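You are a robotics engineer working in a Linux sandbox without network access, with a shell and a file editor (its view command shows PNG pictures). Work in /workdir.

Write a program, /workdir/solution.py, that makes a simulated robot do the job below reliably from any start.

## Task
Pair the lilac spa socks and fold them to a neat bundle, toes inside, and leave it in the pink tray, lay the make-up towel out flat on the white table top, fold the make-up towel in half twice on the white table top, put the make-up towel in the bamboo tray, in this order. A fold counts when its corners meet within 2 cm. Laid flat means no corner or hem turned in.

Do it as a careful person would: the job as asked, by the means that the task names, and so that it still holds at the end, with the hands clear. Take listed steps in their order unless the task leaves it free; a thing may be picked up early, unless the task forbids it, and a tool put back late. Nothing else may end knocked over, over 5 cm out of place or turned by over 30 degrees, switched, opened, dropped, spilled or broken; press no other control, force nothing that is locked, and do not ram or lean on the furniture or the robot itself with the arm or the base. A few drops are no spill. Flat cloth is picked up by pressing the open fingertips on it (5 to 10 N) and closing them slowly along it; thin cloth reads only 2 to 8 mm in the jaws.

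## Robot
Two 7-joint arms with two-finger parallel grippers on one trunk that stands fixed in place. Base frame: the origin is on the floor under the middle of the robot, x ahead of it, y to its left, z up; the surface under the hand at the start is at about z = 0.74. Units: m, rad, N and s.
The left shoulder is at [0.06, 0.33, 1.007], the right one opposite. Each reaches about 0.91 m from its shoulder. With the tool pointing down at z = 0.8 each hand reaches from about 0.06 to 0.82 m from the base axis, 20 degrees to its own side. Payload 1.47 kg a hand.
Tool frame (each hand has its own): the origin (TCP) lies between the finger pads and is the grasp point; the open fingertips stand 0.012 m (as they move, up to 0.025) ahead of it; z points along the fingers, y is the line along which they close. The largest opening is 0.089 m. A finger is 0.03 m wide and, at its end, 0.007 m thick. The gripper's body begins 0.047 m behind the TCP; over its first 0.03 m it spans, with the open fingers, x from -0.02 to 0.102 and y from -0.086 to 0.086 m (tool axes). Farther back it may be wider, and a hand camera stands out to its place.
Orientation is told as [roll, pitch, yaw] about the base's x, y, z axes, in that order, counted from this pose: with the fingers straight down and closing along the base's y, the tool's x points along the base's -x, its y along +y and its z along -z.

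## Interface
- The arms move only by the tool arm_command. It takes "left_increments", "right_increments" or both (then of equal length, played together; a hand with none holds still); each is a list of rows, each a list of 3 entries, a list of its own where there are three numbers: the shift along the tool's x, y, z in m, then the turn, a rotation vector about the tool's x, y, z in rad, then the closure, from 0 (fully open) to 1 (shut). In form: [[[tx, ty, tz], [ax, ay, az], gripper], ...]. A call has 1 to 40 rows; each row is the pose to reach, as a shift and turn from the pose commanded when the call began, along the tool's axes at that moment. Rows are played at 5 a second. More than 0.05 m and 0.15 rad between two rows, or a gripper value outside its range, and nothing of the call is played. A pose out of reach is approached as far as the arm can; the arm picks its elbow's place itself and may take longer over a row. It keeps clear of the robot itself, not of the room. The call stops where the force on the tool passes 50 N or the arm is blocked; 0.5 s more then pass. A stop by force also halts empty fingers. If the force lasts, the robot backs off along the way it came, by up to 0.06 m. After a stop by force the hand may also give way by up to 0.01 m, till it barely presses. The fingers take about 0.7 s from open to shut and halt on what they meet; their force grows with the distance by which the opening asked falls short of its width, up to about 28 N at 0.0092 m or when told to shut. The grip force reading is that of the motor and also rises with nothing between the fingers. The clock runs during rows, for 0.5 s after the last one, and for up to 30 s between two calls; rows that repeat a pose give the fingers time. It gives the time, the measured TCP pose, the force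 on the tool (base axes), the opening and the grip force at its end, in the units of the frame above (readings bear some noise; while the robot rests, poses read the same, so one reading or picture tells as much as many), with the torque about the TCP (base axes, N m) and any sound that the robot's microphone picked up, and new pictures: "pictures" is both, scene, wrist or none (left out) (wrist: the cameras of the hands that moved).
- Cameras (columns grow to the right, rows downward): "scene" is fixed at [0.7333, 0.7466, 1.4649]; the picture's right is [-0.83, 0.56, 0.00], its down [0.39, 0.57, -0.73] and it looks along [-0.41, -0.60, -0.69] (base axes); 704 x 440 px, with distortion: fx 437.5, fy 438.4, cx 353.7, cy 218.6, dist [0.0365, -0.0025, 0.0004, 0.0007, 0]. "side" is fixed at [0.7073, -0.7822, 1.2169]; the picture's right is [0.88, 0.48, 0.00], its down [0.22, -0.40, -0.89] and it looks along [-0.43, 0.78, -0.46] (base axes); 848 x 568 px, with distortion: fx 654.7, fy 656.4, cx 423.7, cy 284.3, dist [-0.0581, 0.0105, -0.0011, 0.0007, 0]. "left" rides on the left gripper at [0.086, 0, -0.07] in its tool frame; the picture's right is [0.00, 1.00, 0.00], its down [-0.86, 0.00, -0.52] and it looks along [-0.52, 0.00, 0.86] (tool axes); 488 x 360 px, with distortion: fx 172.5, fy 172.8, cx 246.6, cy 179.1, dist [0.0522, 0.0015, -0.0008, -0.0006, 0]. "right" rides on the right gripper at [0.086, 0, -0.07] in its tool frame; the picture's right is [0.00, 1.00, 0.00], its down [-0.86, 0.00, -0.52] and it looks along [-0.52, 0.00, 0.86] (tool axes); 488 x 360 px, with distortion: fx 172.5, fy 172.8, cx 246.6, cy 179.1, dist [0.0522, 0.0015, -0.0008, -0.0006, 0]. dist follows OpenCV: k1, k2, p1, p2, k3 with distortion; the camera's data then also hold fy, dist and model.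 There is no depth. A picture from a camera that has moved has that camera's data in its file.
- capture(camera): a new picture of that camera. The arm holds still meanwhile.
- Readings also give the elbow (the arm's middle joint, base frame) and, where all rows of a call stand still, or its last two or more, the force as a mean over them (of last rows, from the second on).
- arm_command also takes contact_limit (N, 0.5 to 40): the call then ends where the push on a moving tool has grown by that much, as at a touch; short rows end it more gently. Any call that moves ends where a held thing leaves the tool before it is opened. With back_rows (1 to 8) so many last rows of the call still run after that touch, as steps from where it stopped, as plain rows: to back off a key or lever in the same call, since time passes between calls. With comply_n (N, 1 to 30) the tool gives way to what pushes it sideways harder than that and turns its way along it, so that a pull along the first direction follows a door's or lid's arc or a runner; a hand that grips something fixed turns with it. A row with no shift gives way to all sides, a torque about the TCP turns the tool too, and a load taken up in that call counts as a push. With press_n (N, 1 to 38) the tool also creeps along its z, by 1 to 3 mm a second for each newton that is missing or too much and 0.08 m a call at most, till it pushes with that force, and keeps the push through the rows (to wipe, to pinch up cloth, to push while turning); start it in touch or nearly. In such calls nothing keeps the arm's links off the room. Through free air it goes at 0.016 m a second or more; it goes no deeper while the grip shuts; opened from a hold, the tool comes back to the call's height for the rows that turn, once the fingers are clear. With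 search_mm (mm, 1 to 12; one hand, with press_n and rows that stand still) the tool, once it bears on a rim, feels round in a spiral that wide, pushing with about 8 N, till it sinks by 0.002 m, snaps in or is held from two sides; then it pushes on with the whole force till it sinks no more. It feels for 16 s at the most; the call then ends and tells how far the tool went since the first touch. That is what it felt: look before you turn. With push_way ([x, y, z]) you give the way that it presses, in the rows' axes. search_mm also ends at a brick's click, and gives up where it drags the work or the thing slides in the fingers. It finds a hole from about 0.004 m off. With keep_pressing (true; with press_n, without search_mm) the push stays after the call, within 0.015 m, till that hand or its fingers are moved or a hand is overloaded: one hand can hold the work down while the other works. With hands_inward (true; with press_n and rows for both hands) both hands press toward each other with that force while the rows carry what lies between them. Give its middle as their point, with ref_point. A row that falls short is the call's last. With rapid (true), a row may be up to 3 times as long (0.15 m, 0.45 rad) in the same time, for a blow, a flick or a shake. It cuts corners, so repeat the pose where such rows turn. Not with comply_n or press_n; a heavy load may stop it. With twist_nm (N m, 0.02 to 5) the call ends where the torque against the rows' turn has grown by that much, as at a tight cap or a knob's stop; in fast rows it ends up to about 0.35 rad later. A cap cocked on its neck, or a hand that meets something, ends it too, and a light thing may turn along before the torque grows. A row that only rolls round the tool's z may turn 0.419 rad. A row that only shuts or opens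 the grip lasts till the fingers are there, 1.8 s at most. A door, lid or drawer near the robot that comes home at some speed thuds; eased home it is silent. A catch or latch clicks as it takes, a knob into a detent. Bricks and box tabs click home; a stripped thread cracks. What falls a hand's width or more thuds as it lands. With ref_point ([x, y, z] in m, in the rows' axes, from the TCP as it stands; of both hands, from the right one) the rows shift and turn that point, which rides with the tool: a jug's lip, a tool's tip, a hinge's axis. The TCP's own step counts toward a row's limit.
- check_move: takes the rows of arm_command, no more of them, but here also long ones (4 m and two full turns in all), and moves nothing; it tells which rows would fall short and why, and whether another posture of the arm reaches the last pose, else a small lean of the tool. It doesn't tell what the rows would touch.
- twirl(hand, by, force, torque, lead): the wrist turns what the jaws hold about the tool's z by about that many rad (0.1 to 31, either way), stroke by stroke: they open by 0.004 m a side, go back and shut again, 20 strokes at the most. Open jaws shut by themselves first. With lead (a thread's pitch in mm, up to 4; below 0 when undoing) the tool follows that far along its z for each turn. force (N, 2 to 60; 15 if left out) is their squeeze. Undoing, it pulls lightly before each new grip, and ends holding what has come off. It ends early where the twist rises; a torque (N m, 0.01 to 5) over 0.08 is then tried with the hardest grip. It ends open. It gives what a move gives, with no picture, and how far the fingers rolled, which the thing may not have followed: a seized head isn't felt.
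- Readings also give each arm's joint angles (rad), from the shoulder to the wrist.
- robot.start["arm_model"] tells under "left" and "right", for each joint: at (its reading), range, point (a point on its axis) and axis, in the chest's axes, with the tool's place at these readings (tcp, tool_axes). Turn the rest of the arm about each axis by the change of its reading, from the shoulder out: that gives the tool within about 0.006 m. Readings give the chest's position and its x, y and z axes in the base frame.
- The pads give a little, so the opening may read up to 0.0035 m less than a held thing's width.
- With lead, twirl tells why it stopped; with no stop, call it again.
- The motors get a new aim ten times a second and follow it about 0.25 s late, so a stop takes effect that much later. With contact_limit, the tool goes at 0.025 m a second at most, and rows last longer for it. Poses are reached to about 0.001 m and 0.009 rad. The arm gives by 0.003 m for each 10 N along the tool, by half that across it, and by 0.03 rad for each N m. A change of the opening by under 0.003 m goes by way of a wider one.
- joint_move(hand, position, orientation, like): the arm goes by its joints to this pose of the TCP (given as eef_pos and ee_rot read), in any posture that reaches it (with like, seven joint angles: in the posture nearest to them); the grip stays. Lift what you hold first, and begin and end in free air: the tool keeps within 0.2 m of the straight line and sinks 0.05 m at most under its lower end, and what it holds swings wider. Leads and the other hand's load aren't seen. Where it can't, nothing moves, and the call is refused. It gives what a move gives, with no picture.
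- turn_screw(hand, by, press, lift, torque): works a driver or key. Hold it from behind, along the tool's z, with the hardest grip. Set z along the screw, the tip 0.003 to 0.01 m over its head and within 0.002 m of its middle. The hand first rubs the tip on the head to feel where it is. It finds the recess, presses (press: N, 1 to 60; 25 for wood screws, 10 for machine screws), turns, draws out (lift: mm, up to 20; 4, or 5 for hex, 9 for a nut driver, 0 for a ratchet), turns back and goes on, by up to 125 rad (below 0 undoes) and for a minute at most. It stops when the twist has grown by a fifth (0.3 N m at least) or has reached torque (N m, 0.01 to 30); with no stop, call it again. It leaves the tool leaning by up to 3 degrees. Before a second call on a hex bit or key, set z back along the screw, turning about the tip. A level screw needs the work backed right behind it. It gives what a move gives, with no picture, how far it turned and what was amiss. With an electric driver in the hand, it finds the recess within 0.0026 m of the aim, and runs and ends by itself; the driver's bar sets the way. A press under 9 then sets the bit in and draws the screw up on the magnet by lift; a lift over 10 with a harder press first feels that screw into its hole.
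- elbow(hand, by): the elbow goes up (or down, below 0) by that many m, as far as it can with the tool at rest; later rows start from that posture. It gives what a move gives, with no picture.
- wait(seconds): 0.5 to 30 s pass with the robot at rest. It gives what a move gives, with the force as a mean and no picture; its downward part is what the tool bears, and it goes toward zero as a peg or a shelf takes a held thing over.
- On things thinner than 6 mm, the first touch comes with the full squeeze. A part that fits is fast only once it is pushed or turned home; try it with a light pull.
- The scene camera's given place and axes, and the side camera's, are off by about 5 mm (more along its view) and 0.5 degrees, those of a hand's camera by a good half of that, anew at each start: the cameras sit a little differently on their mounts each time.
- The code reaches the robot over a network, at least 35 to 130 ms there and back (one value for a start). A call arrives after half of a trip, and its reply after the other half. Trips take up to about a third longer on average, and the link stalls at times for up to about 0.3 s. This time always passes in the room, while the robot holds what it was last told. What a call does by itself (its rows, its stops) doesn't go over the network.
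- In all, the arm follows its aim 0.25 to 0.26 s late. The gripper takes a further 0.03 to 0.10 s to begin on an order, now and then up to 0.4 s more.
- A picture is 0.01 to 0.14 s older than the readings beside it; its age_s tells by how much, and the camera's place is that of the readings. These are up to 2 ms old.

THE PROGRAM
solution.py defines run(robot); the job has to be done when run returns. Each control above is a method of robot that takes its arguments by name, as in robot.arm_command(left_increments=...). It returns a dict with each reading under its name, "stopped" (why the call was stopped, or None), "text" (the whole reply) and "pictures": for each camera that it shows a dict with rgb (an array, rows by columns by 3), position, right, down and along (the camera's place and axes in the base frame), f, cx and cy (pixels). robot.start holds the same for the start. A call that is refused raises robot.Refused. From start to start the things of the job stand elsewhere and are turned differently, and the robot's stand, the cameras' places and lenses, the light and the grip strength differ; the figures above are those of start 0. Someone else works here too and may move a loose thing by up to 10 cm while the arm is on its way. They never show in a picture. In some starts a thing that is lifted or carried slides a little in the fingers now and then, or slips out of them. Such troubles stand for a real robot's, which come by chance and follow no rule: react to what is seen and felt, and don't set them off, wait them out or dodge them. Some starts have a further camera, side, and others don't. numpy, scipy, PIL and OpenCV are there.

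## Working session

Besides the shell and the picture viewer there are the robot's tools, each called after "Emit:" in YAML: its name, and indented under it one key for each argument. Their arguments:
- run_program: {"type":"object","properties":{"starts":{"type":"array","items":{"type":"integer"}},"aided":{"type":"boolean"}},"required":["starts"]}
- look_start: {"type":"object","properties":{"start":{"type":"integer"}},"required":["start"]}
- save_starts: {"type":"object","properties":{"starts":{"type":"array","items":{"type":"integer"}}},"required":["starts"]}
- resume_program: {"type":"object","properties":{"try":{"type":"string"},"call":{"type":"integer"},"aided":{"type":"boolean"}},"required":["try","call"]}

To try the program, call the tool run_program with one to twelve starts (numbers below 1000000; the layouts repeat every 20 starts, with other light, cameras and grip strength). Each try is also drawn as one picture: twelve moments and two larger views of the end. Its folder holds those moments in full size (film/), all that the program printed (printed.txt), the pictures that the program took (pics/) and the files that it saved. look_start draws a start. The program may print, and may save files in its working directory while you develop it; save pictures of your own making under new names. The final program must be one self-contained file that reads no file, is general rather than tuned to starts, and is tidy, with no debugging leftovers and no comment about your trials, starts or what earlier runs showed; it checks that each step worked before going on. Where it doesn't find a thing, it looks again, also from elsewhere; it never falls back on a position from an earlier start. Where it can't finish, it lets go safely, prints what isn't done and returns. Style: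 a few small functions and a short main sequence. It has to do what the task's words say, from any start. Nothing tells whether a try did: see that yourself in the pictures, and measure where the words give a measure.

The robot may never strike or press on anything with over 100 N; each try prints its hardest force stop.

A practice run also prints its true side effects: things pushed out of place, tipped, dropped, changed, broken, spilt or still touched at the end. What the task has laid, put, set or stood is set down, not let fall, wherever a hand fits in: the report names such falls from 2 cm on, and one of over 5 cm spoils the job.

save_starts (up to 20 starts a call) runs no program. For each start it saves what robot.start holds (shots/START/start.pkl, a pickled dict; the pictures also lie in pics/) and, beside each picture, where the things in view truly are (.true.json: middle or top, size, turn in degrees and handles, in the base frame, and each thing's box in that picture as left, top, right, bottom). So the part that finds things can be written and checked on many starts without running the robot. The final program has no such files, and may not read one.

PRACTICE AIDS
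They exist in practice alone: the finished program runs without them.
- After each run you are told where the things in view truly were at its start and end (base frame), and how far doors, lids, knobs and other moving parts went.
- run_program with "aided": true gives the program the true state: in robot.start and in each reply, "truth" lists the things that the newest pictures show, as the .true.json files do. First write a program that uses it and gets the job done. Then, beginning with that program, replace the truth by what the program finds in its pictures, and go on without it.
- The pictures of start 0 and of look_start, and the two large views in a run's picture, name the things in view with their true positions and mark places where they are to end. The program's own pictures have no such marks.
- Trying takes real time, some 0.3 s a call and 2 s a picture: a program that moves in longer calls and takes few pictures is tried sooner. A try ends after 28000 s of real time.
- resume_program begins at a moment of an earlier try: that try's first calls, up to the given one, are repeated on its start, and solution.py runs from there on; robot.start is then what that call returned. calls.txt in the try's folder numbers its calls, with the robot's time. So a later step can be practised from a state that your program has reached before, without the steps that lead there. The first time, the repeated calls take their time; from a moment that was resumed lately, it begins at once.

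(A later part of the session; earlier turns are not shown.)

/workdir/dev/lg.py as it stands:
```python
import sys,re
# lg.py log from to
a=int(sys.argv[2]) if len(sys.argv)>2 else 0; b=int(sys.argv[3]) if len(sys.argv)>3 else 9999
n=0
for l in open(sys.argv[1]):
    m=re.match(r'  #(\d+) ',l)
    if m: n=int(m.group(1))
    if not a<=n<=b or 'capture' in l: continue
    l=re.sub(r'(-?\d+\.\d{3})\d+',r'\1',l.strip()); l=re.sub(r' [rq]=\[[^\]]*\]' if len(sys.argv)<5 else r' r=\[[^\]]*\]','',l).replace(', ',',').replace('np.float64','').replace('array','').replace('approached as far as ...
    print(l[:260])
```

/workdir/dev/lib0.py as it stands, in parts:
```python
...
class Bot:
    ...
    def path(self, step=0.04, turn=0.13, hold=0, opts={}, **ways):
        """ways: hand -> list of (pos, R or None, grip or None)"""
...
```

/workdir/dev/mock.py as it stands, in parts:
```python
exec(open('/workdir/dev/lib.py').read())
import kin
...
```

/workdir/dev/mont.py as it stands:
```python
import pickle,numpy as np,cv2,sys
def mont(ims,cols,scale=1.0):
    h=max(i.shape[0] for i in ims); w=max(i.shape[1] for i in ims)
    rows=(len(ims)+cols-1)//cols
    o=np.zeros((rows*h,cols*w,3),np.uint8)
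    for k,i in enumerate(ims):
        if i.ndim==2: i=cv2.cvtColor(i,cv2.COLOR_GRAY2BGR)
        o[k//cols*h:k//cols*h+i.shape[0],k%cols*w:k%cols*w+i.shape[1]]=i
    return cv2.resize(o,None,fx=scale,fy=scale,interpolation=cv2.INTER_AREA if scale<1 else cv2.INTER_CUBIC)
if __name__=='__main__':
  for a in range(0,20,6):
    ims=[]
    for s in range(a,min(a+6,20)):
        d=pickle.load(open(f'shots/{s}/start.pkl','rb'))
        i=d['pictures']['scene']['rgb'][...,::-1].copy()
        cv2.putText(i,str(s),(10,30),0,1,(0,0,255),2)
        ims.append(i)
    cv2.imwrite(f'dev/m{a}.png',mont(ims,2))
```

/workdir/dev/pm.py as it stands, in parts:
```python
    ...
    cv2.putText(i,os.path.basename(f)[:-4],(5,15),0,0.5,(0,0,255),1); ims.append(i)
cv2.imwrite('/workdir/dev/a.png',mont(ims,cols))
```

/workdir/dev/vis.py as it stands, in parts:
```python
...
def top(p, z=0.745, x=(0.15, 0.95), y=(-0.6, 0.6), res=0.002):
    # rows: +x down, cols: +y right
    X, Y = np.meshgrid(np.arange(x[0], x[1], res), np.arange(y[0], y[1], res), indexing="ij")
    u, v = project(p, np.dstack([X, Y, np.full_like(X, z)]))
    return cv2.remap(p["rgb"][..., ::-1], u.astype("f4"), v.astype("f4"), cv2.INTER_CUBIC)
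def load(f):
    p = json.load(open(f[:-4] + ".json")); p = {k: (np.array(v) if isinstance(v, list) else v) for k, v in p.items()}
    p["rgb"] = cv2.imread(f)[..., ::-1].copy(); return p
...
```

View /workdir/runs/010_start40/film.png

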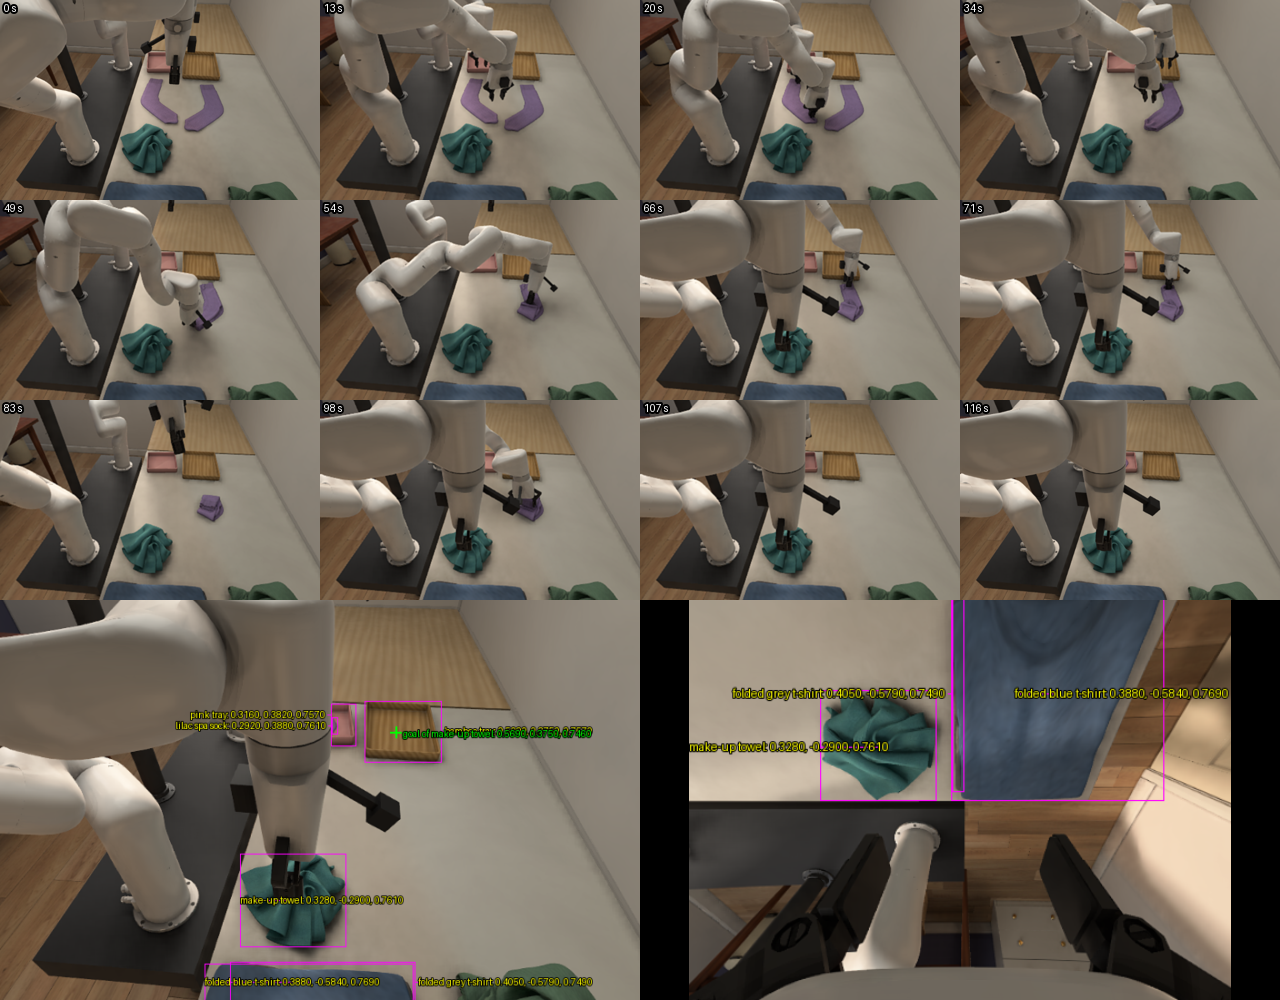

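```bash
cd /workdir; cat > dev/lk.py <<'E'
# lk.py run cols x0,x1,y0,y1,res cam starts... : survey picture before each LOOK (max cols), plus the last left picture when cols<0
import sys,os,re,glob; sys.path.insert(0,'/workdir/dev')
from vis import *; from mont import mont
run=sys.argv[1]; cols=int(sys.argv[2]); x0,x1,y0,y1,res=map(float,sys.argv[3].split(',')); cam=sys.argv[4]; ims=[]
for s in sys.argv[5:]:
    skip=0
    if ':' in s: s,skip=s.split(':'); skip=int(skip)
    d=f'/workdir/runs/{run}_start{s}/'; last={}; row=[]
    fs={int(os.path.basename(f)[:3]):f for f in glob.glob(d+'pics/*.png')}
    for l in open(d+'log.txt'):
        m=re.match(r'  #\d+ capture (\w+) pic (\d+)',l)
        if m: last[m.group(1)]=int(m.group(2))
        if l.startswith('LOOK') or l.startswith('HUMPS'):
            n=last[cam if l.startswith('LOOK') else 'right']; f=fs.get(n)
            i=top(load(f),0.747,(x0,x1),(y0,y1),res); i=(255*(i/255.)**0.7).astype('u1'); cv2.putText(i,f'{s} p{n} {l[:9]}',(5,15),0,0.5,(255,0,0),1); row.append(i)
    row=row[skip:skip+cols]
    ims+=row+[(row or ims)[-1]*0]*(cols-len(row))
cv2.imwrite('/workdir/dev/a.png',mont(ims,cols))
E
ls runs/010_start40/pics | grep png | tr '\n' ' '; grep capture runs/010_start40/log.txt | cut -c1-40 | tr '\n' ' '; python dev/lk.py 010 5 0.2,0.8,-0.25,0.3,0.002 left 40 41 45 57 59
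```

```text
000_left.png 000_right.png 000_scene.png 000_side.png 004_left.png 005_right.png 006_side.png 009_left.png 010_right.png 017_left.png 018_right.png 019_side.png 024_side.png 028_left.png 029_right.png 030_side.png 033_right.png 040_right.png 041_side.png 043_right.png 044_side.png 047_right.png 048_side.png 052_left.png 053_right.png 054_side.png 056_left.png 064_left.png 065_side.png 067_left.png 068_side.png 071_left.png 072_side.png 076_left.png 077_right.png 078_side.png 080_left.png 083_left.png 091_left.png 092_side.png 095_side.png 096_left.png 098_left.png 099_side.png 103_left.png 104_side.png   #3 capture left pic 1 ('lila', [0.583,   #4 capture right pic 2 ('lila', [0.583   #5 capture side pic 3 ('lila', [0.583,   #7 capture left pic 4 ('lila', [0.583,   #8 capture right pic 5 ('lila', [0.583   #14 capture left pic 6 ('lila', [0.583   #15 capture right pic 7 ('lila', [0.58   #16 capture side pic 8 ('lila', [0.583   #20 capture side pic 9 ('lila', [0.582   #23 capture left pic 10 ('lila', [0.58   #24 capture right pic 11 ('lila', [0.5   #25 capture side pic 12 ('lila', [0.58   #27 capture right pic 13 ('lila', [0.5   #33 capture right pic 14 ('lila', [0.5   #34 capture side pic 15 ('lila', [0.58   #36 capture right pic 16 ('lila', [0.6   #37 capture side pic 17 ('lila', [0.6,   #39 capture right pic 18 ('lila', [0.6   #40 capture side pic 19 ('lila', [0.60   #43 capture left pic 20 ('lila', [0.60   #44 capture right pic 21 ('lila', [0.6   #45 capture side pic 22 ('lila', [0.60   #47 capture left pic 23 ('lila', [0.60   #53 capture left pic 24 ('lila', [0.60   #54 capture side pic 25 ('lila', [0.60   #56 capture left pic 26 ('lila', [0.60   #57 capture side pic 27 ('lila', [0.60   #59 capture left pic 28 ('lila', [0.6,   #60 capture side pic 29 ('lila',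 [0.6,   #63 capture left pic 30 ('lila', [0.6,   #64 capture right pic 31 ('lila', [0.6   #65 capture side pic 32 ('lila', [0.6,   #67 capture left pic 33 ('lila', [0.6,   #69 capture left pic 34 ('lila', [0.6,   #76 capture left pic 35 ('lila', [0.61   #77 capture side pic 36 ('lila', [0.61   #79 capture side pic 37 ('lila', [0.30   #80 capture left pic 38 ('lila', [0.30   #82 capture left pic 39 ('lila', [0.30   #83 capture side pic 40 ('lila', [0.30   #86 capture left pic 41 ('lila', [0.29   #87 capture side pic 42 ('lila', [0.29 Traceback (most recent call last):
  File "/workdir/dev/lk.py", line 15, in <module>
    i=top(load(f),0.747,(x0,x1),(y0,y1),res); i=(255*(i/255.)**0.7).astype('u1'); cv2.putText(i,f'{s} p{n} {l[:9]}',(5,15),0,0.5,(255,0,0),1); row.append(i)
          ~~~~^^^
  File "/workdir/dev/vis.py", line 20, in load
    p = json.load(open(f[:-4] + ".json")); p = {k: (np.array(v) if isinstance(v, list) else v) for k, v in p.items()}
                       ~^^^^^
TypeError: 'NoneType' object is not subscriptable
```

View /workdir/dev/a.png

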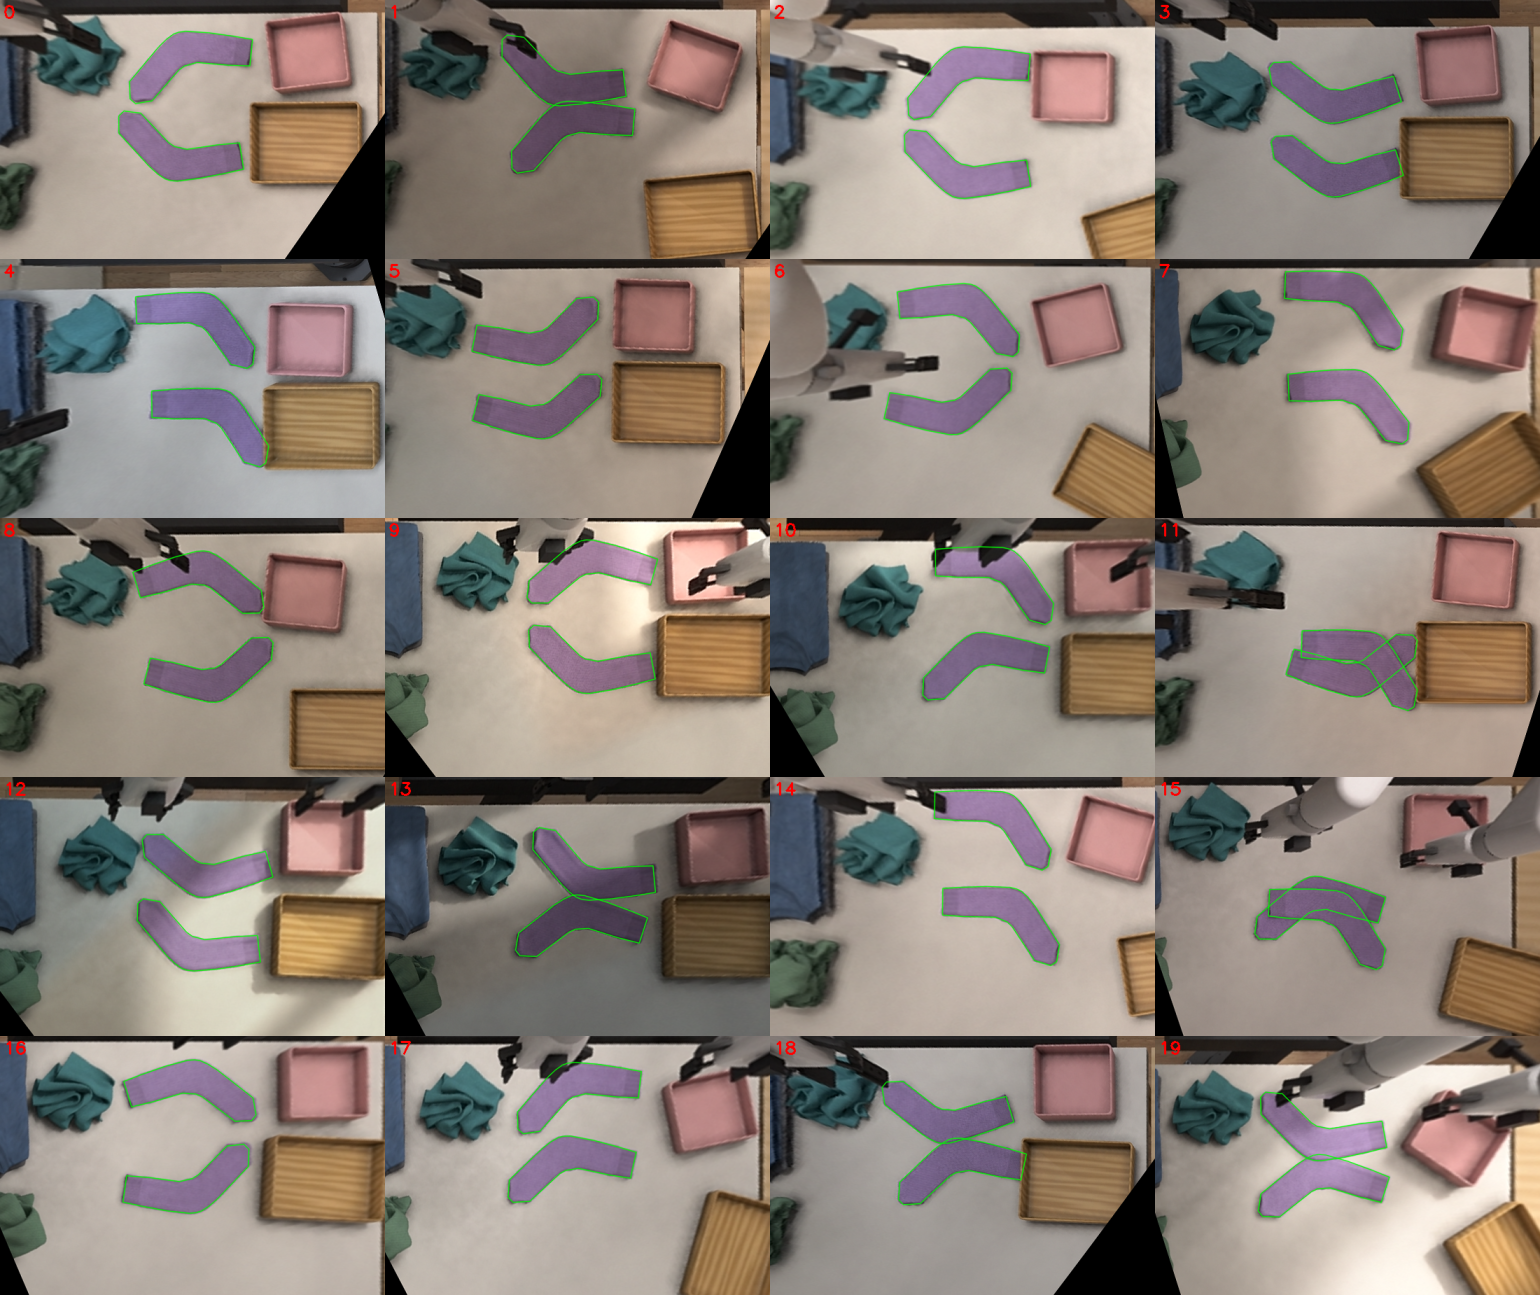

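```bash
cd /workdir; rm dev/a.png; cat > dev/runpics.py <<'E'
import glob,re,os
def events(run,s):
    """list of (call, cam or None, file or line)"""
    d=f'/workdir/runs/{run}_start{s}/'; fs=[f for f in sorted(glob.glob(d+'pics/*.png')) if not os.path.basename(f).startswith('000')]; out=[]; n=0
    for l in open(d+'log.txt'):
        m=re.match(r'  #(\d+) (\w+)? ?(\w+)?',l)
        if m:
            n=int(m.group(1))
            if m.group(2)=='capture' and fs: out.append((n,m.group(3),fs.pop(0)))
        else: out.append((n,None,l))
    return out
E
cat > dev/lk.py <<'E'
# lk.py run cols x0,x1,y0,y1,res cam starts[:skip]... : survey picture before each LOOK
import sys; sys.path.insert(0,'/workdir/dev')
from vis import *; from mont import mont; from runpics import *
run=sys.argv[1]; cols=int(sys.argv[2]); x0,x1,y0,y1,res=map(float,sys.argv[3].split(',')); cam=sys.argv[4]; ims=[]
for s in sys.argv[5:]:
    skip=0
    if ':' in s: s,skip=s.split(':'); skip=int(skip)
    last={}; row=[]
    for n,c,l in events(run,s):
        if c: last[c]=l
        elif l.startswith(('LOOK','HUMPS')):
            f=last[cam if l.startswith('LOOK') else 'right']
            i=top(load(f),0.747,(x0,x1),(y0,y1),res); i=(255*(i/255.)**0.7).astype('u1'); cv2.putText(i,f'{s} #{n} {l[:4]}',(5,15),0,0.5,(255,0,0),1); row.append(i)
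    blank=(row or ims)[-1]*0; row=row[skip:skip+cols]
    ims+=row+[blank]*(cols-len(row))
cv2.imwrite('/workdir/dev/a.png',mont(ims,cols))
E
cat > dev/cp.py <<'E'
# cp.py run cols width crop(x0,x1,y0,y1 | -) start:cam:from:to ...  (negative from = last k pictures)
import sys,cv2; sys.path.insert(0,'/workdir/dev')
import numpy as np
from mont import mont; from runpics import *
run=sys.argv[1]; cols=int(sys.argv[2]); w=int(sys.argv[3]); crop=sys.argv[4]; ims=[]
for a in sys.argv[5:]:
    s,cam,lo,hi=(a.split(':')+[''])[:4]; lo=int(lo); ev=[e for e in events(run,s) if e[1] and (cam=='' or e[1] in cam.split(','))]
    ev=ev[lo:(int(hi) if hi else None)] if lo<0 else [e for e in ev if lo<=e[0]<=int(hi or lo)]
    for n,c,f in ev:
        i=cv2.imread(f)
        if crop!='-':
            x0,x1,y0,y1=map(int,crop.split(',')); i=i[y0:y1,x0:x1]
        i=(255*(i/255.)**0.75).astype('u1')
        k=w/i.shape[1]; i=cv2.resize(i,None,fx=k,fy=k,interpolation=cv2.INTER_AREA if k<1 else cv2.INTER_CUBIC)
        cv2.putText(i,f'{s} #{n}',(5,15),0,0.5,(0,0,255),1); ims.append(i)
cv2.imwrite('/workdir/dev/a.png',mont(ims,cols))
E
cat > dev/fin.py <<'E'
# fin.py run colour cols starts... : last left picture, top view round the tray
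import sys; sys.path.insert(0,'/workdir/dev')
from vis import *; from mont import mont; from runpics import *
run=sys.argv[1]; ims=[]
for s in sys.argv[4:]:
    f=None
    for n,c,l in events(run,s):
        if c=='left': last=l
        elif not c and l.startswith('TRAY '+sys.argv[2]): f=last; x,y=map(float,l.split('[')[1].split(']')[0].split())
    if f is None: continue
    r=0.15 if sys.argv[2]=='pink' else 0.2
    i=top(load(f),0.765,(x-r,x+r),(y-r,y+r),r/150); i=(255*(i/255.)**0.7).astype('u1'); cv2.putText(i,f'{s}',(5,15),0,0.5,(255,0,0),1); ims.append(i)
cv2.imwrite('/workdir/dev/a.png',mont(ims,int(sys.argv[3])))
E
python dev/fin.py 010 pink 4 40 41 42 44 45 48 50 57; cp dev/a.png dev/b.png; python dev/lk.py 010 4 0.25,0.8,-0.25,0.3,0.0018 left 40 41 45 57
```

```text
(no output)
```

View /workdir/dev/a.png

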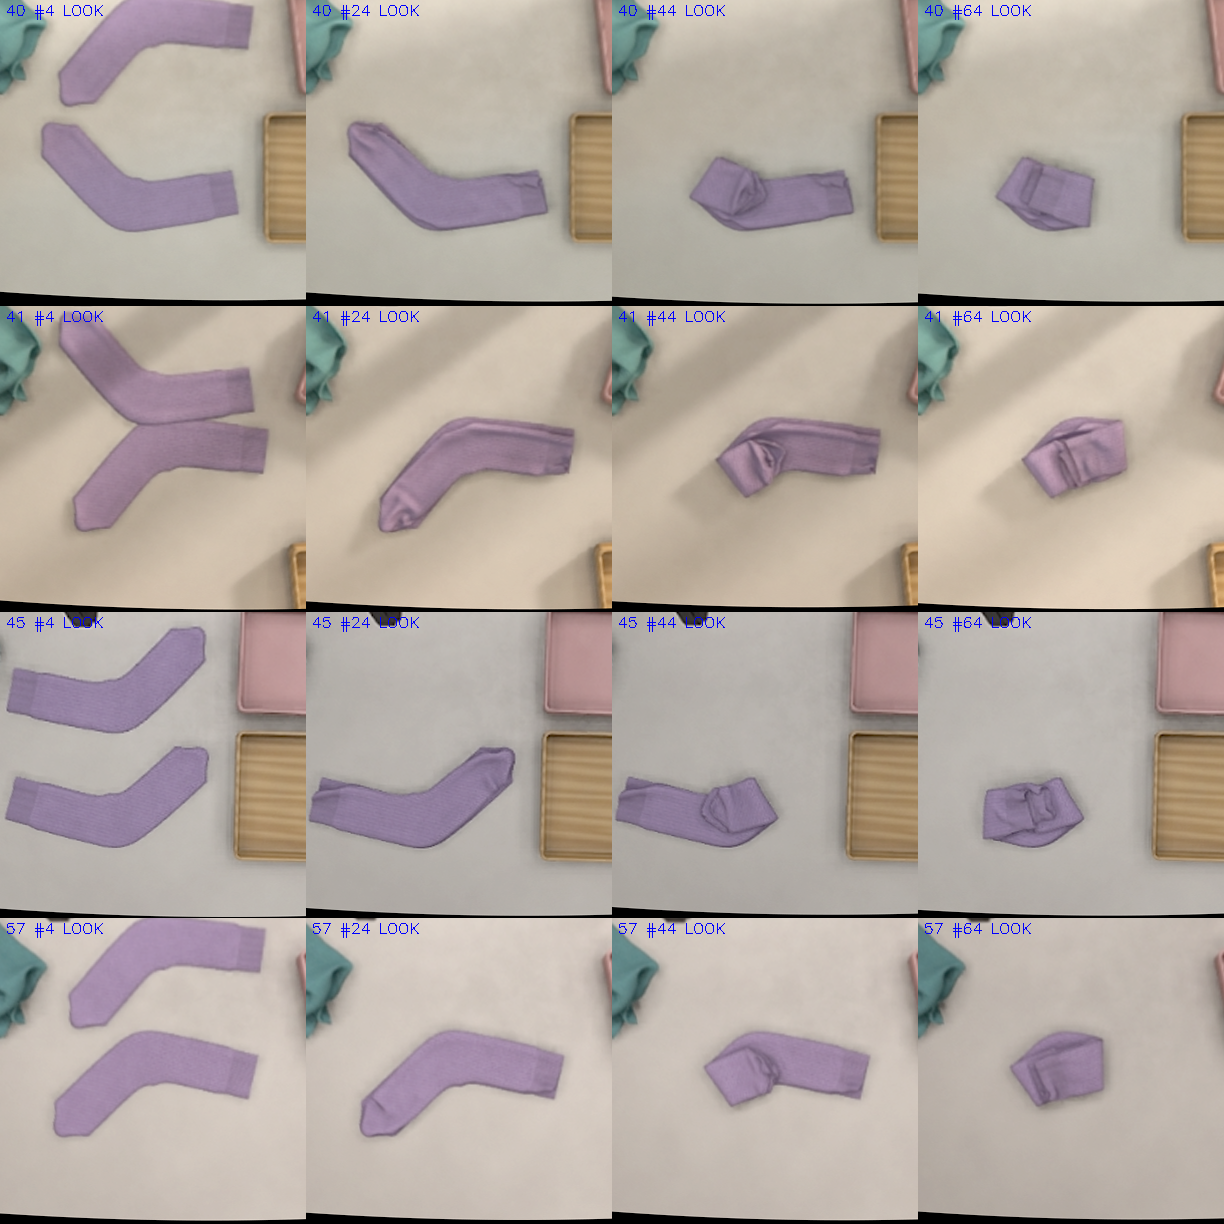

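View /workdir/dev/b.png

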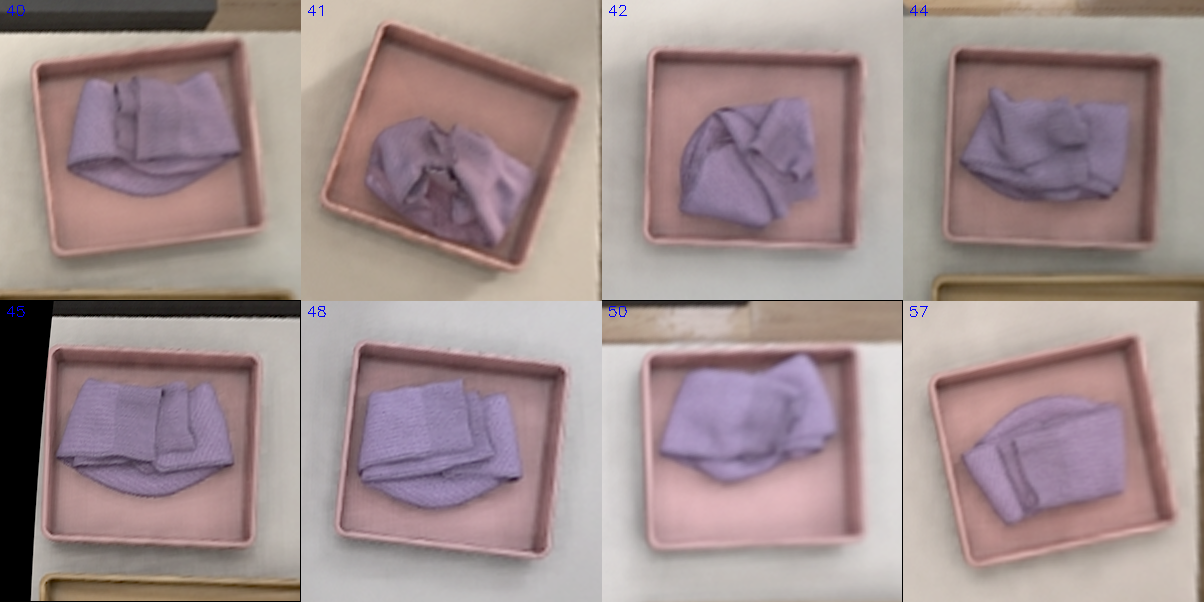

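```bash
cd /workdir; python dev/lg.py runs/010_start41/log.txt 66 86 q | cut -c1-200; python dev/lg.py runs/010_start45/log.txt 70 86 | cut -c1-160;  python dev/lg.py runs/010_start59/log.txt 66 72 q| cut -c1-300; python dev/cp.py 010 4 380 100,388,100,330 41:left:69:82 45:left:69:82 50:left:87:100 57:left:69:82
```

```text
#66 [87.2|4] arm 13  L p=[0.476,0.360,1.163] q=[1.0,-0.5,-0.8,1.8,-0.4,1.5,-1.3] F=[-0.5,0.7,-0.9] w=0.088 g=0.1 R p=[0.362,-0.458,1.086] q=[1.3,-1.2,-0.8,2.1,-0.8,2.0,0.5] F=[-0.5,-0.3,0.3] w=0.088 g
TRAY pink 1.35 [0.364 0.404] 69
#68 [91.8|5] arm 11  L p=[0.555,0.045,0.882] q=[0.9,0.7,-0.7,1.4,0.6,1.4,-1.1] F=[0.3,0.0,-1.5] w=0.073 g=0.1 R p=[0.36,-0.458,1.085] q=[1.2,-1.2,-0.8,2.1,-0.8,2.0,0.5] F=[0.3,-1.1,0.9] w=0.088 g=0.0
UNMOVED left 0 -0.007
#70 [93.7|2] arm 5  L p=[0.559,0.047,0.790] q=[0.9,0.8,-0.6,1.5,0.7,1.3,-1.2] F=[0.7,-0.5,-0.5] w=0.073 g=0.1
#71 [95.0|6] arm 4 {'press_n': 6} L p=[0.556,0.046,0.779] q=[0.9,0.8,-0.6,1.5,0.7,1.3,-1.2] F=[-0.1,-0.1,0.2] w=0.073 g=0.2
#72 [96.4|18] arm 4 {'press_n': 6} L p=[0.552,0.045,0.769] q=[0.9,0.9,-0.6,1.5,0.7,1.2,-1.2] F=[-0.5,1.0,0.7] w=0.073 g=0.1
#73 [97.8|21] arm 4 {'press_n': 6} L p=[0.554,0.045,0.767] q=[0.9,0.9,-0.6,1.5,0.7,1.2,-1.2] F=[1.5,1.3,4.8] w=0.074 g=1.5
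THICK 0.022 0.024
#74 [100.1|47] arm 9 {'press_n': 6} L p=[0.524,0.035,0.774] q=[0.7,0.9,-0.5,1.3,0.7,1.6,-1.2] F=[0.6,0.1,2.2] w=0.008 g=27.7
#75 [101.1|21] arm 2  L p=[0.523,0.035,0.785] q=[0.7,0.9,-0.5,1.3,0.7,1.6,-1.2] F=[-0.5,-0.2,0.4] w=0.008 g=27.0
#78 [106.1|114] arm 21  L p=[0.365,0.404,0.896] q=[0.7,-0.7,-0.9,2.6,-0.6,1.1,-1.7] F=[-0.7,0.6,-0.5] w=0.007 g=25.7
TRAY pink 0.64 [0.364 0.396] 153
#81 [109.9|79] arm 10  L p=[0.383,0.395,0.800] q=[1.0,0.0,-1.1,2.5,-0.1,0.8,-2.0] F=[-0.1,-1.0,0.9] w=0.007 g=26.4
#84 [112.4|26] arm 8  L p=[0.383,0.394,0.920] q=[0.9,-0.4,-0.9,2.4,-0.4,1.3,-1.7] F=[-0.7,-0.9,-1.3] w=0.033 g=0.1
#85 [114.5|8] arm 7  L p=[0.477,0.360,1.163] q=[0.8,-0.4,-0.7,1.8,-0.3,1.5,-1.4] F=[0.1,0.6,-0.9] w=0.088 g=0.0 R p=[0.360,-0.46,1.085] q=[1.2,-1.2,-0.8,2.1,-0.8,2.0,0.5] F=[0.4,-0.2,0.2] w=0.088 g=0.
TRAY pink 0.91 [0.364 0.404] 69
#70 [93.0|2] arm 4  L p=[0.576,-0.050,0.792] F=[0.6,0.4,-0.4] w=0.073 g=0.1
#71 [94.4|14] arm 4 {'press_n': 6} L p=[0.579,-0.050,0.782] F=[-0.2,-0.1,-0.3] w=0.073 g=0.0
#72 [95.8|16] arm 4 {'press_n': 6} L p=[0.582,-0.050,0.771] F=[-1.1,0.1,0.6] w=0.073 g=0.1
#73 [97.1|19] arm 4 {'press_n': 6} L p=[0.584,-0.050,0.768] F=[-0.6,0.6,5.1] w=0.074 g=1.4
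THICK 0.023 0.024
#74 [100.0|57] arm 9 {'press_n': 6} L p=[0.613,-0.045,0.776] F=[0.6,-0.2,0.6] w=0.012 g=27.7
#75 [101.1|25] arm 2  L p=[0.613,-0.045,0.788] F=[-0.1,0.3,-0.1] w=0.012 g=27.1
#78 [106.0|112] arm 21  L p=[0.334,0.285,0.892] F=[0.2,-0.5,-0.5] w=0.011 g=25.0
TRAY pink 0.69 [0.332 0.288] 86
#81 [109.9|67] arm 10  L p=[0.321,0.284,0.800] F=[-0.8,-0.4,-0.2] w=0.011 g=25.3
#84 [112.4|32] arm 8  L p=[0.320,0.284,0.921] F=[-0.3,-0.5,-0.3] w=0.037 g=0.1
#85 [114.6|5] arm 8  L p=[0.476,0.360,1.164] F=[0.3,0.2,0.3] w=0.088 g=0.1 R p=[0.360,-0.459,1.085] F=[-0.5,-0.7,-0.1] w=0.088 g=0.1
TRAY pink 0.75 [0.336 0.284] 86
#66 [91.2|4] arm 13  L p=[0.475,0.360,1.163] q=[1.3,-0.6,-0.9,1.8,-0.5,1.6,-1.2] F=[0.1,0.7,-0.1] w=0.088 g=0.0 R p=[0.360,-0.461,1.087] q=[1.2,-1.2,-0.8,2.1,-0.8,1.9,0.4] F=[-0.2,-0.3,-0.9] w=0.088 g=0.0
TRAY pink 1.27 [0.456 0.336] 53
#68 [96.1|6] arm 12  L p=[0.608,0.001,0.892] q=[3.1,-1.3,-1.6,1.0,-1.1,1.7,-0.4] F=[-0.8,0.1,-0.1] w=0.073 g=0.1 R p=[0.360,-0.458,1.083] q=[1.2,-1.2,-0.8,2.1,-0.8,1.9,0.5] F=[0.3,-0.1,0.5] w=0.088 g=0.0 left hand out of reach,: row 12 (row 12: joint 1 at its 
MISHAP out of reach
#69 [98.3|4] arm 8  L p=[0.608,0.024,0.979] q=[3.1,-1.2,-1.6,0.9,-1.0,1.9,-0.5] F=[-0.3,-0.1,0.3] w=0.088 g=0.2 left hand out of reach,: row 7 (row 7: joint 1 at its end (1 is at the shoulder); short by 0.012 m and 0.0 rad)
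#70 [100.5|3] arm 8  R p=[0.359,-0.478,1.203] q=[1.3,-0.9,-0.7,1.6,-0.7,2.1,0.3] F=[-0.5,-1.0,0.4] w=0.088 g=0.0
#71 [102.7|3] arm 7  R p=[0.358,-0.458,1.084] q=[1.2,-1.2,-0.8,2.1,-0.8,1.9,0.5] F=[0.3,-0.6,-0.2] w=0.088 g=0.0
#72 [106.9|7] arm 14  L p=[0.421,0.138,1.177] q=[2.0,-0.8,-0.8,1.9,-0.8,1.7,1.1] F=[0.3,0.2,0.1] w=0.088 g=0.1 R p=[0.423,-0.201,1.180] q=[1.5,-0.7,-0.6,1.9,-0.6,1.6,0.9] F=[-0.2,-0.3,0.3] w=0.088 g=0.0
```

View /workdir/dev/a.png

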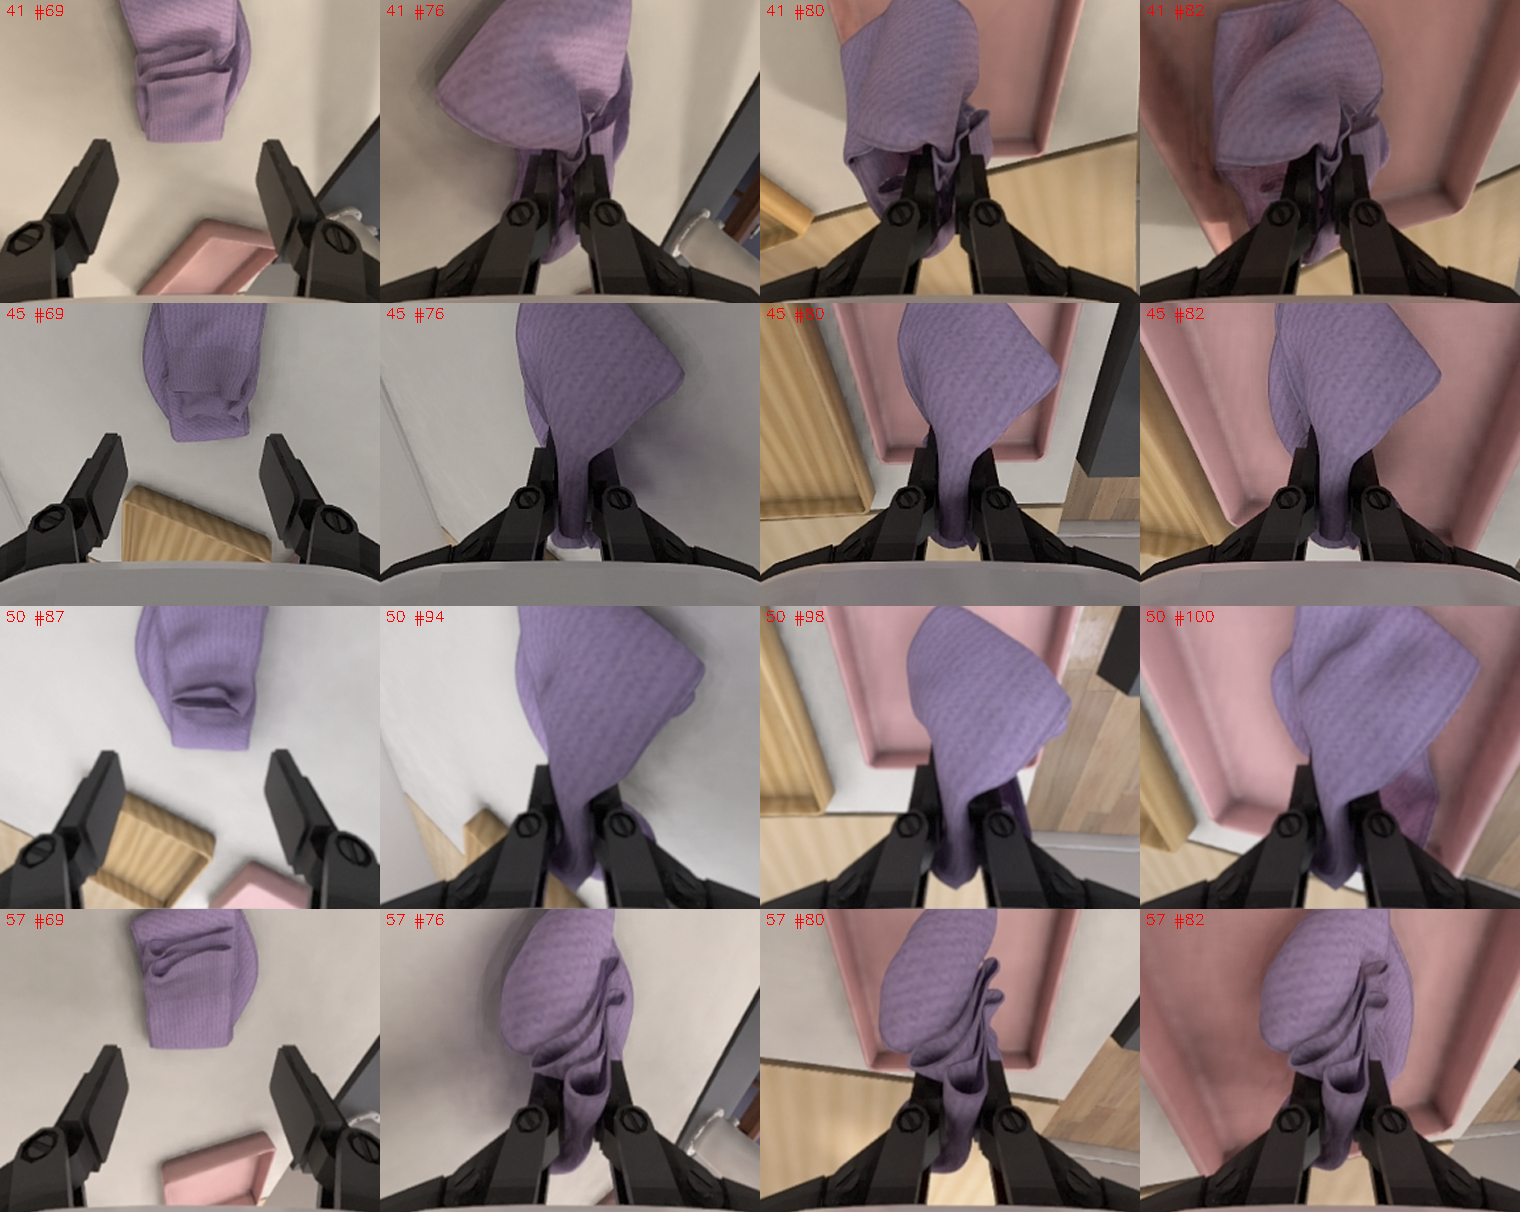

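```bash
cd /workdir; python dev/lg.py runs/010_start55/log.txt 5 14 | cut -c1-160; python dev/lk.py 010 6 0.2,0.8,-0.25,0.35,0.0024 left 42 43 44 48 51 55:3
```

```text
TWO 0.944 [([0.524,0.032],1,-120),([0.487,-0.047],-1,103)]
#6 [12.9|6] arm 13  L p=[0.362,0.459,1.086] F=[-0.6,-0.2,0.7] w=0.088 g=0.2 R p=[0.688,0.131,0.874] F=[0.9,0.0,0.0] w=0.043 g=0.1
UNMOVED right 0 -0.000
#8 [15.7|14] arm 5  R p=[0.690,0.130,0.774] F=[-0.5,0.0,-0.2] w=0.043 g=0.1
#9 [17.1|15] arm 4 {'press_n': 6} R p=[0.692,0.132,0.772] F=[-1.4,-0.7,5.5] w=0.044 g=0.6
THICK 0.012 0.004
#10 [19.5|38] arm 9 {'press_n': 6} R p=[0.677,0.122,0.767] F=[0.5,0.0,4.0] w=0.0 g=0.1
#11 [20.6|13] arm 2  R p=[0.677,0.121,0.777] F=[0.1,0.6,0.3] w=0.0 g=0.0
MISHAP the fingers caught no cloth
#12 [22.8|4] arm 8  L p=[0.361,0.480,1.206] F=[-0.5,-0.6,-0.2] w=0.088 g=0.0
#13 [24.8|4] arm 7  L p=[0.359,0.460,1.084] F=[0.0,0.5,0.1] w=0.088 g=0.0
#14 [27.4|8] arm 8  R p=[0.677,0.101,0.897] F=[-0.6,-0.4,0.2] w=0.026 g=0.1
```

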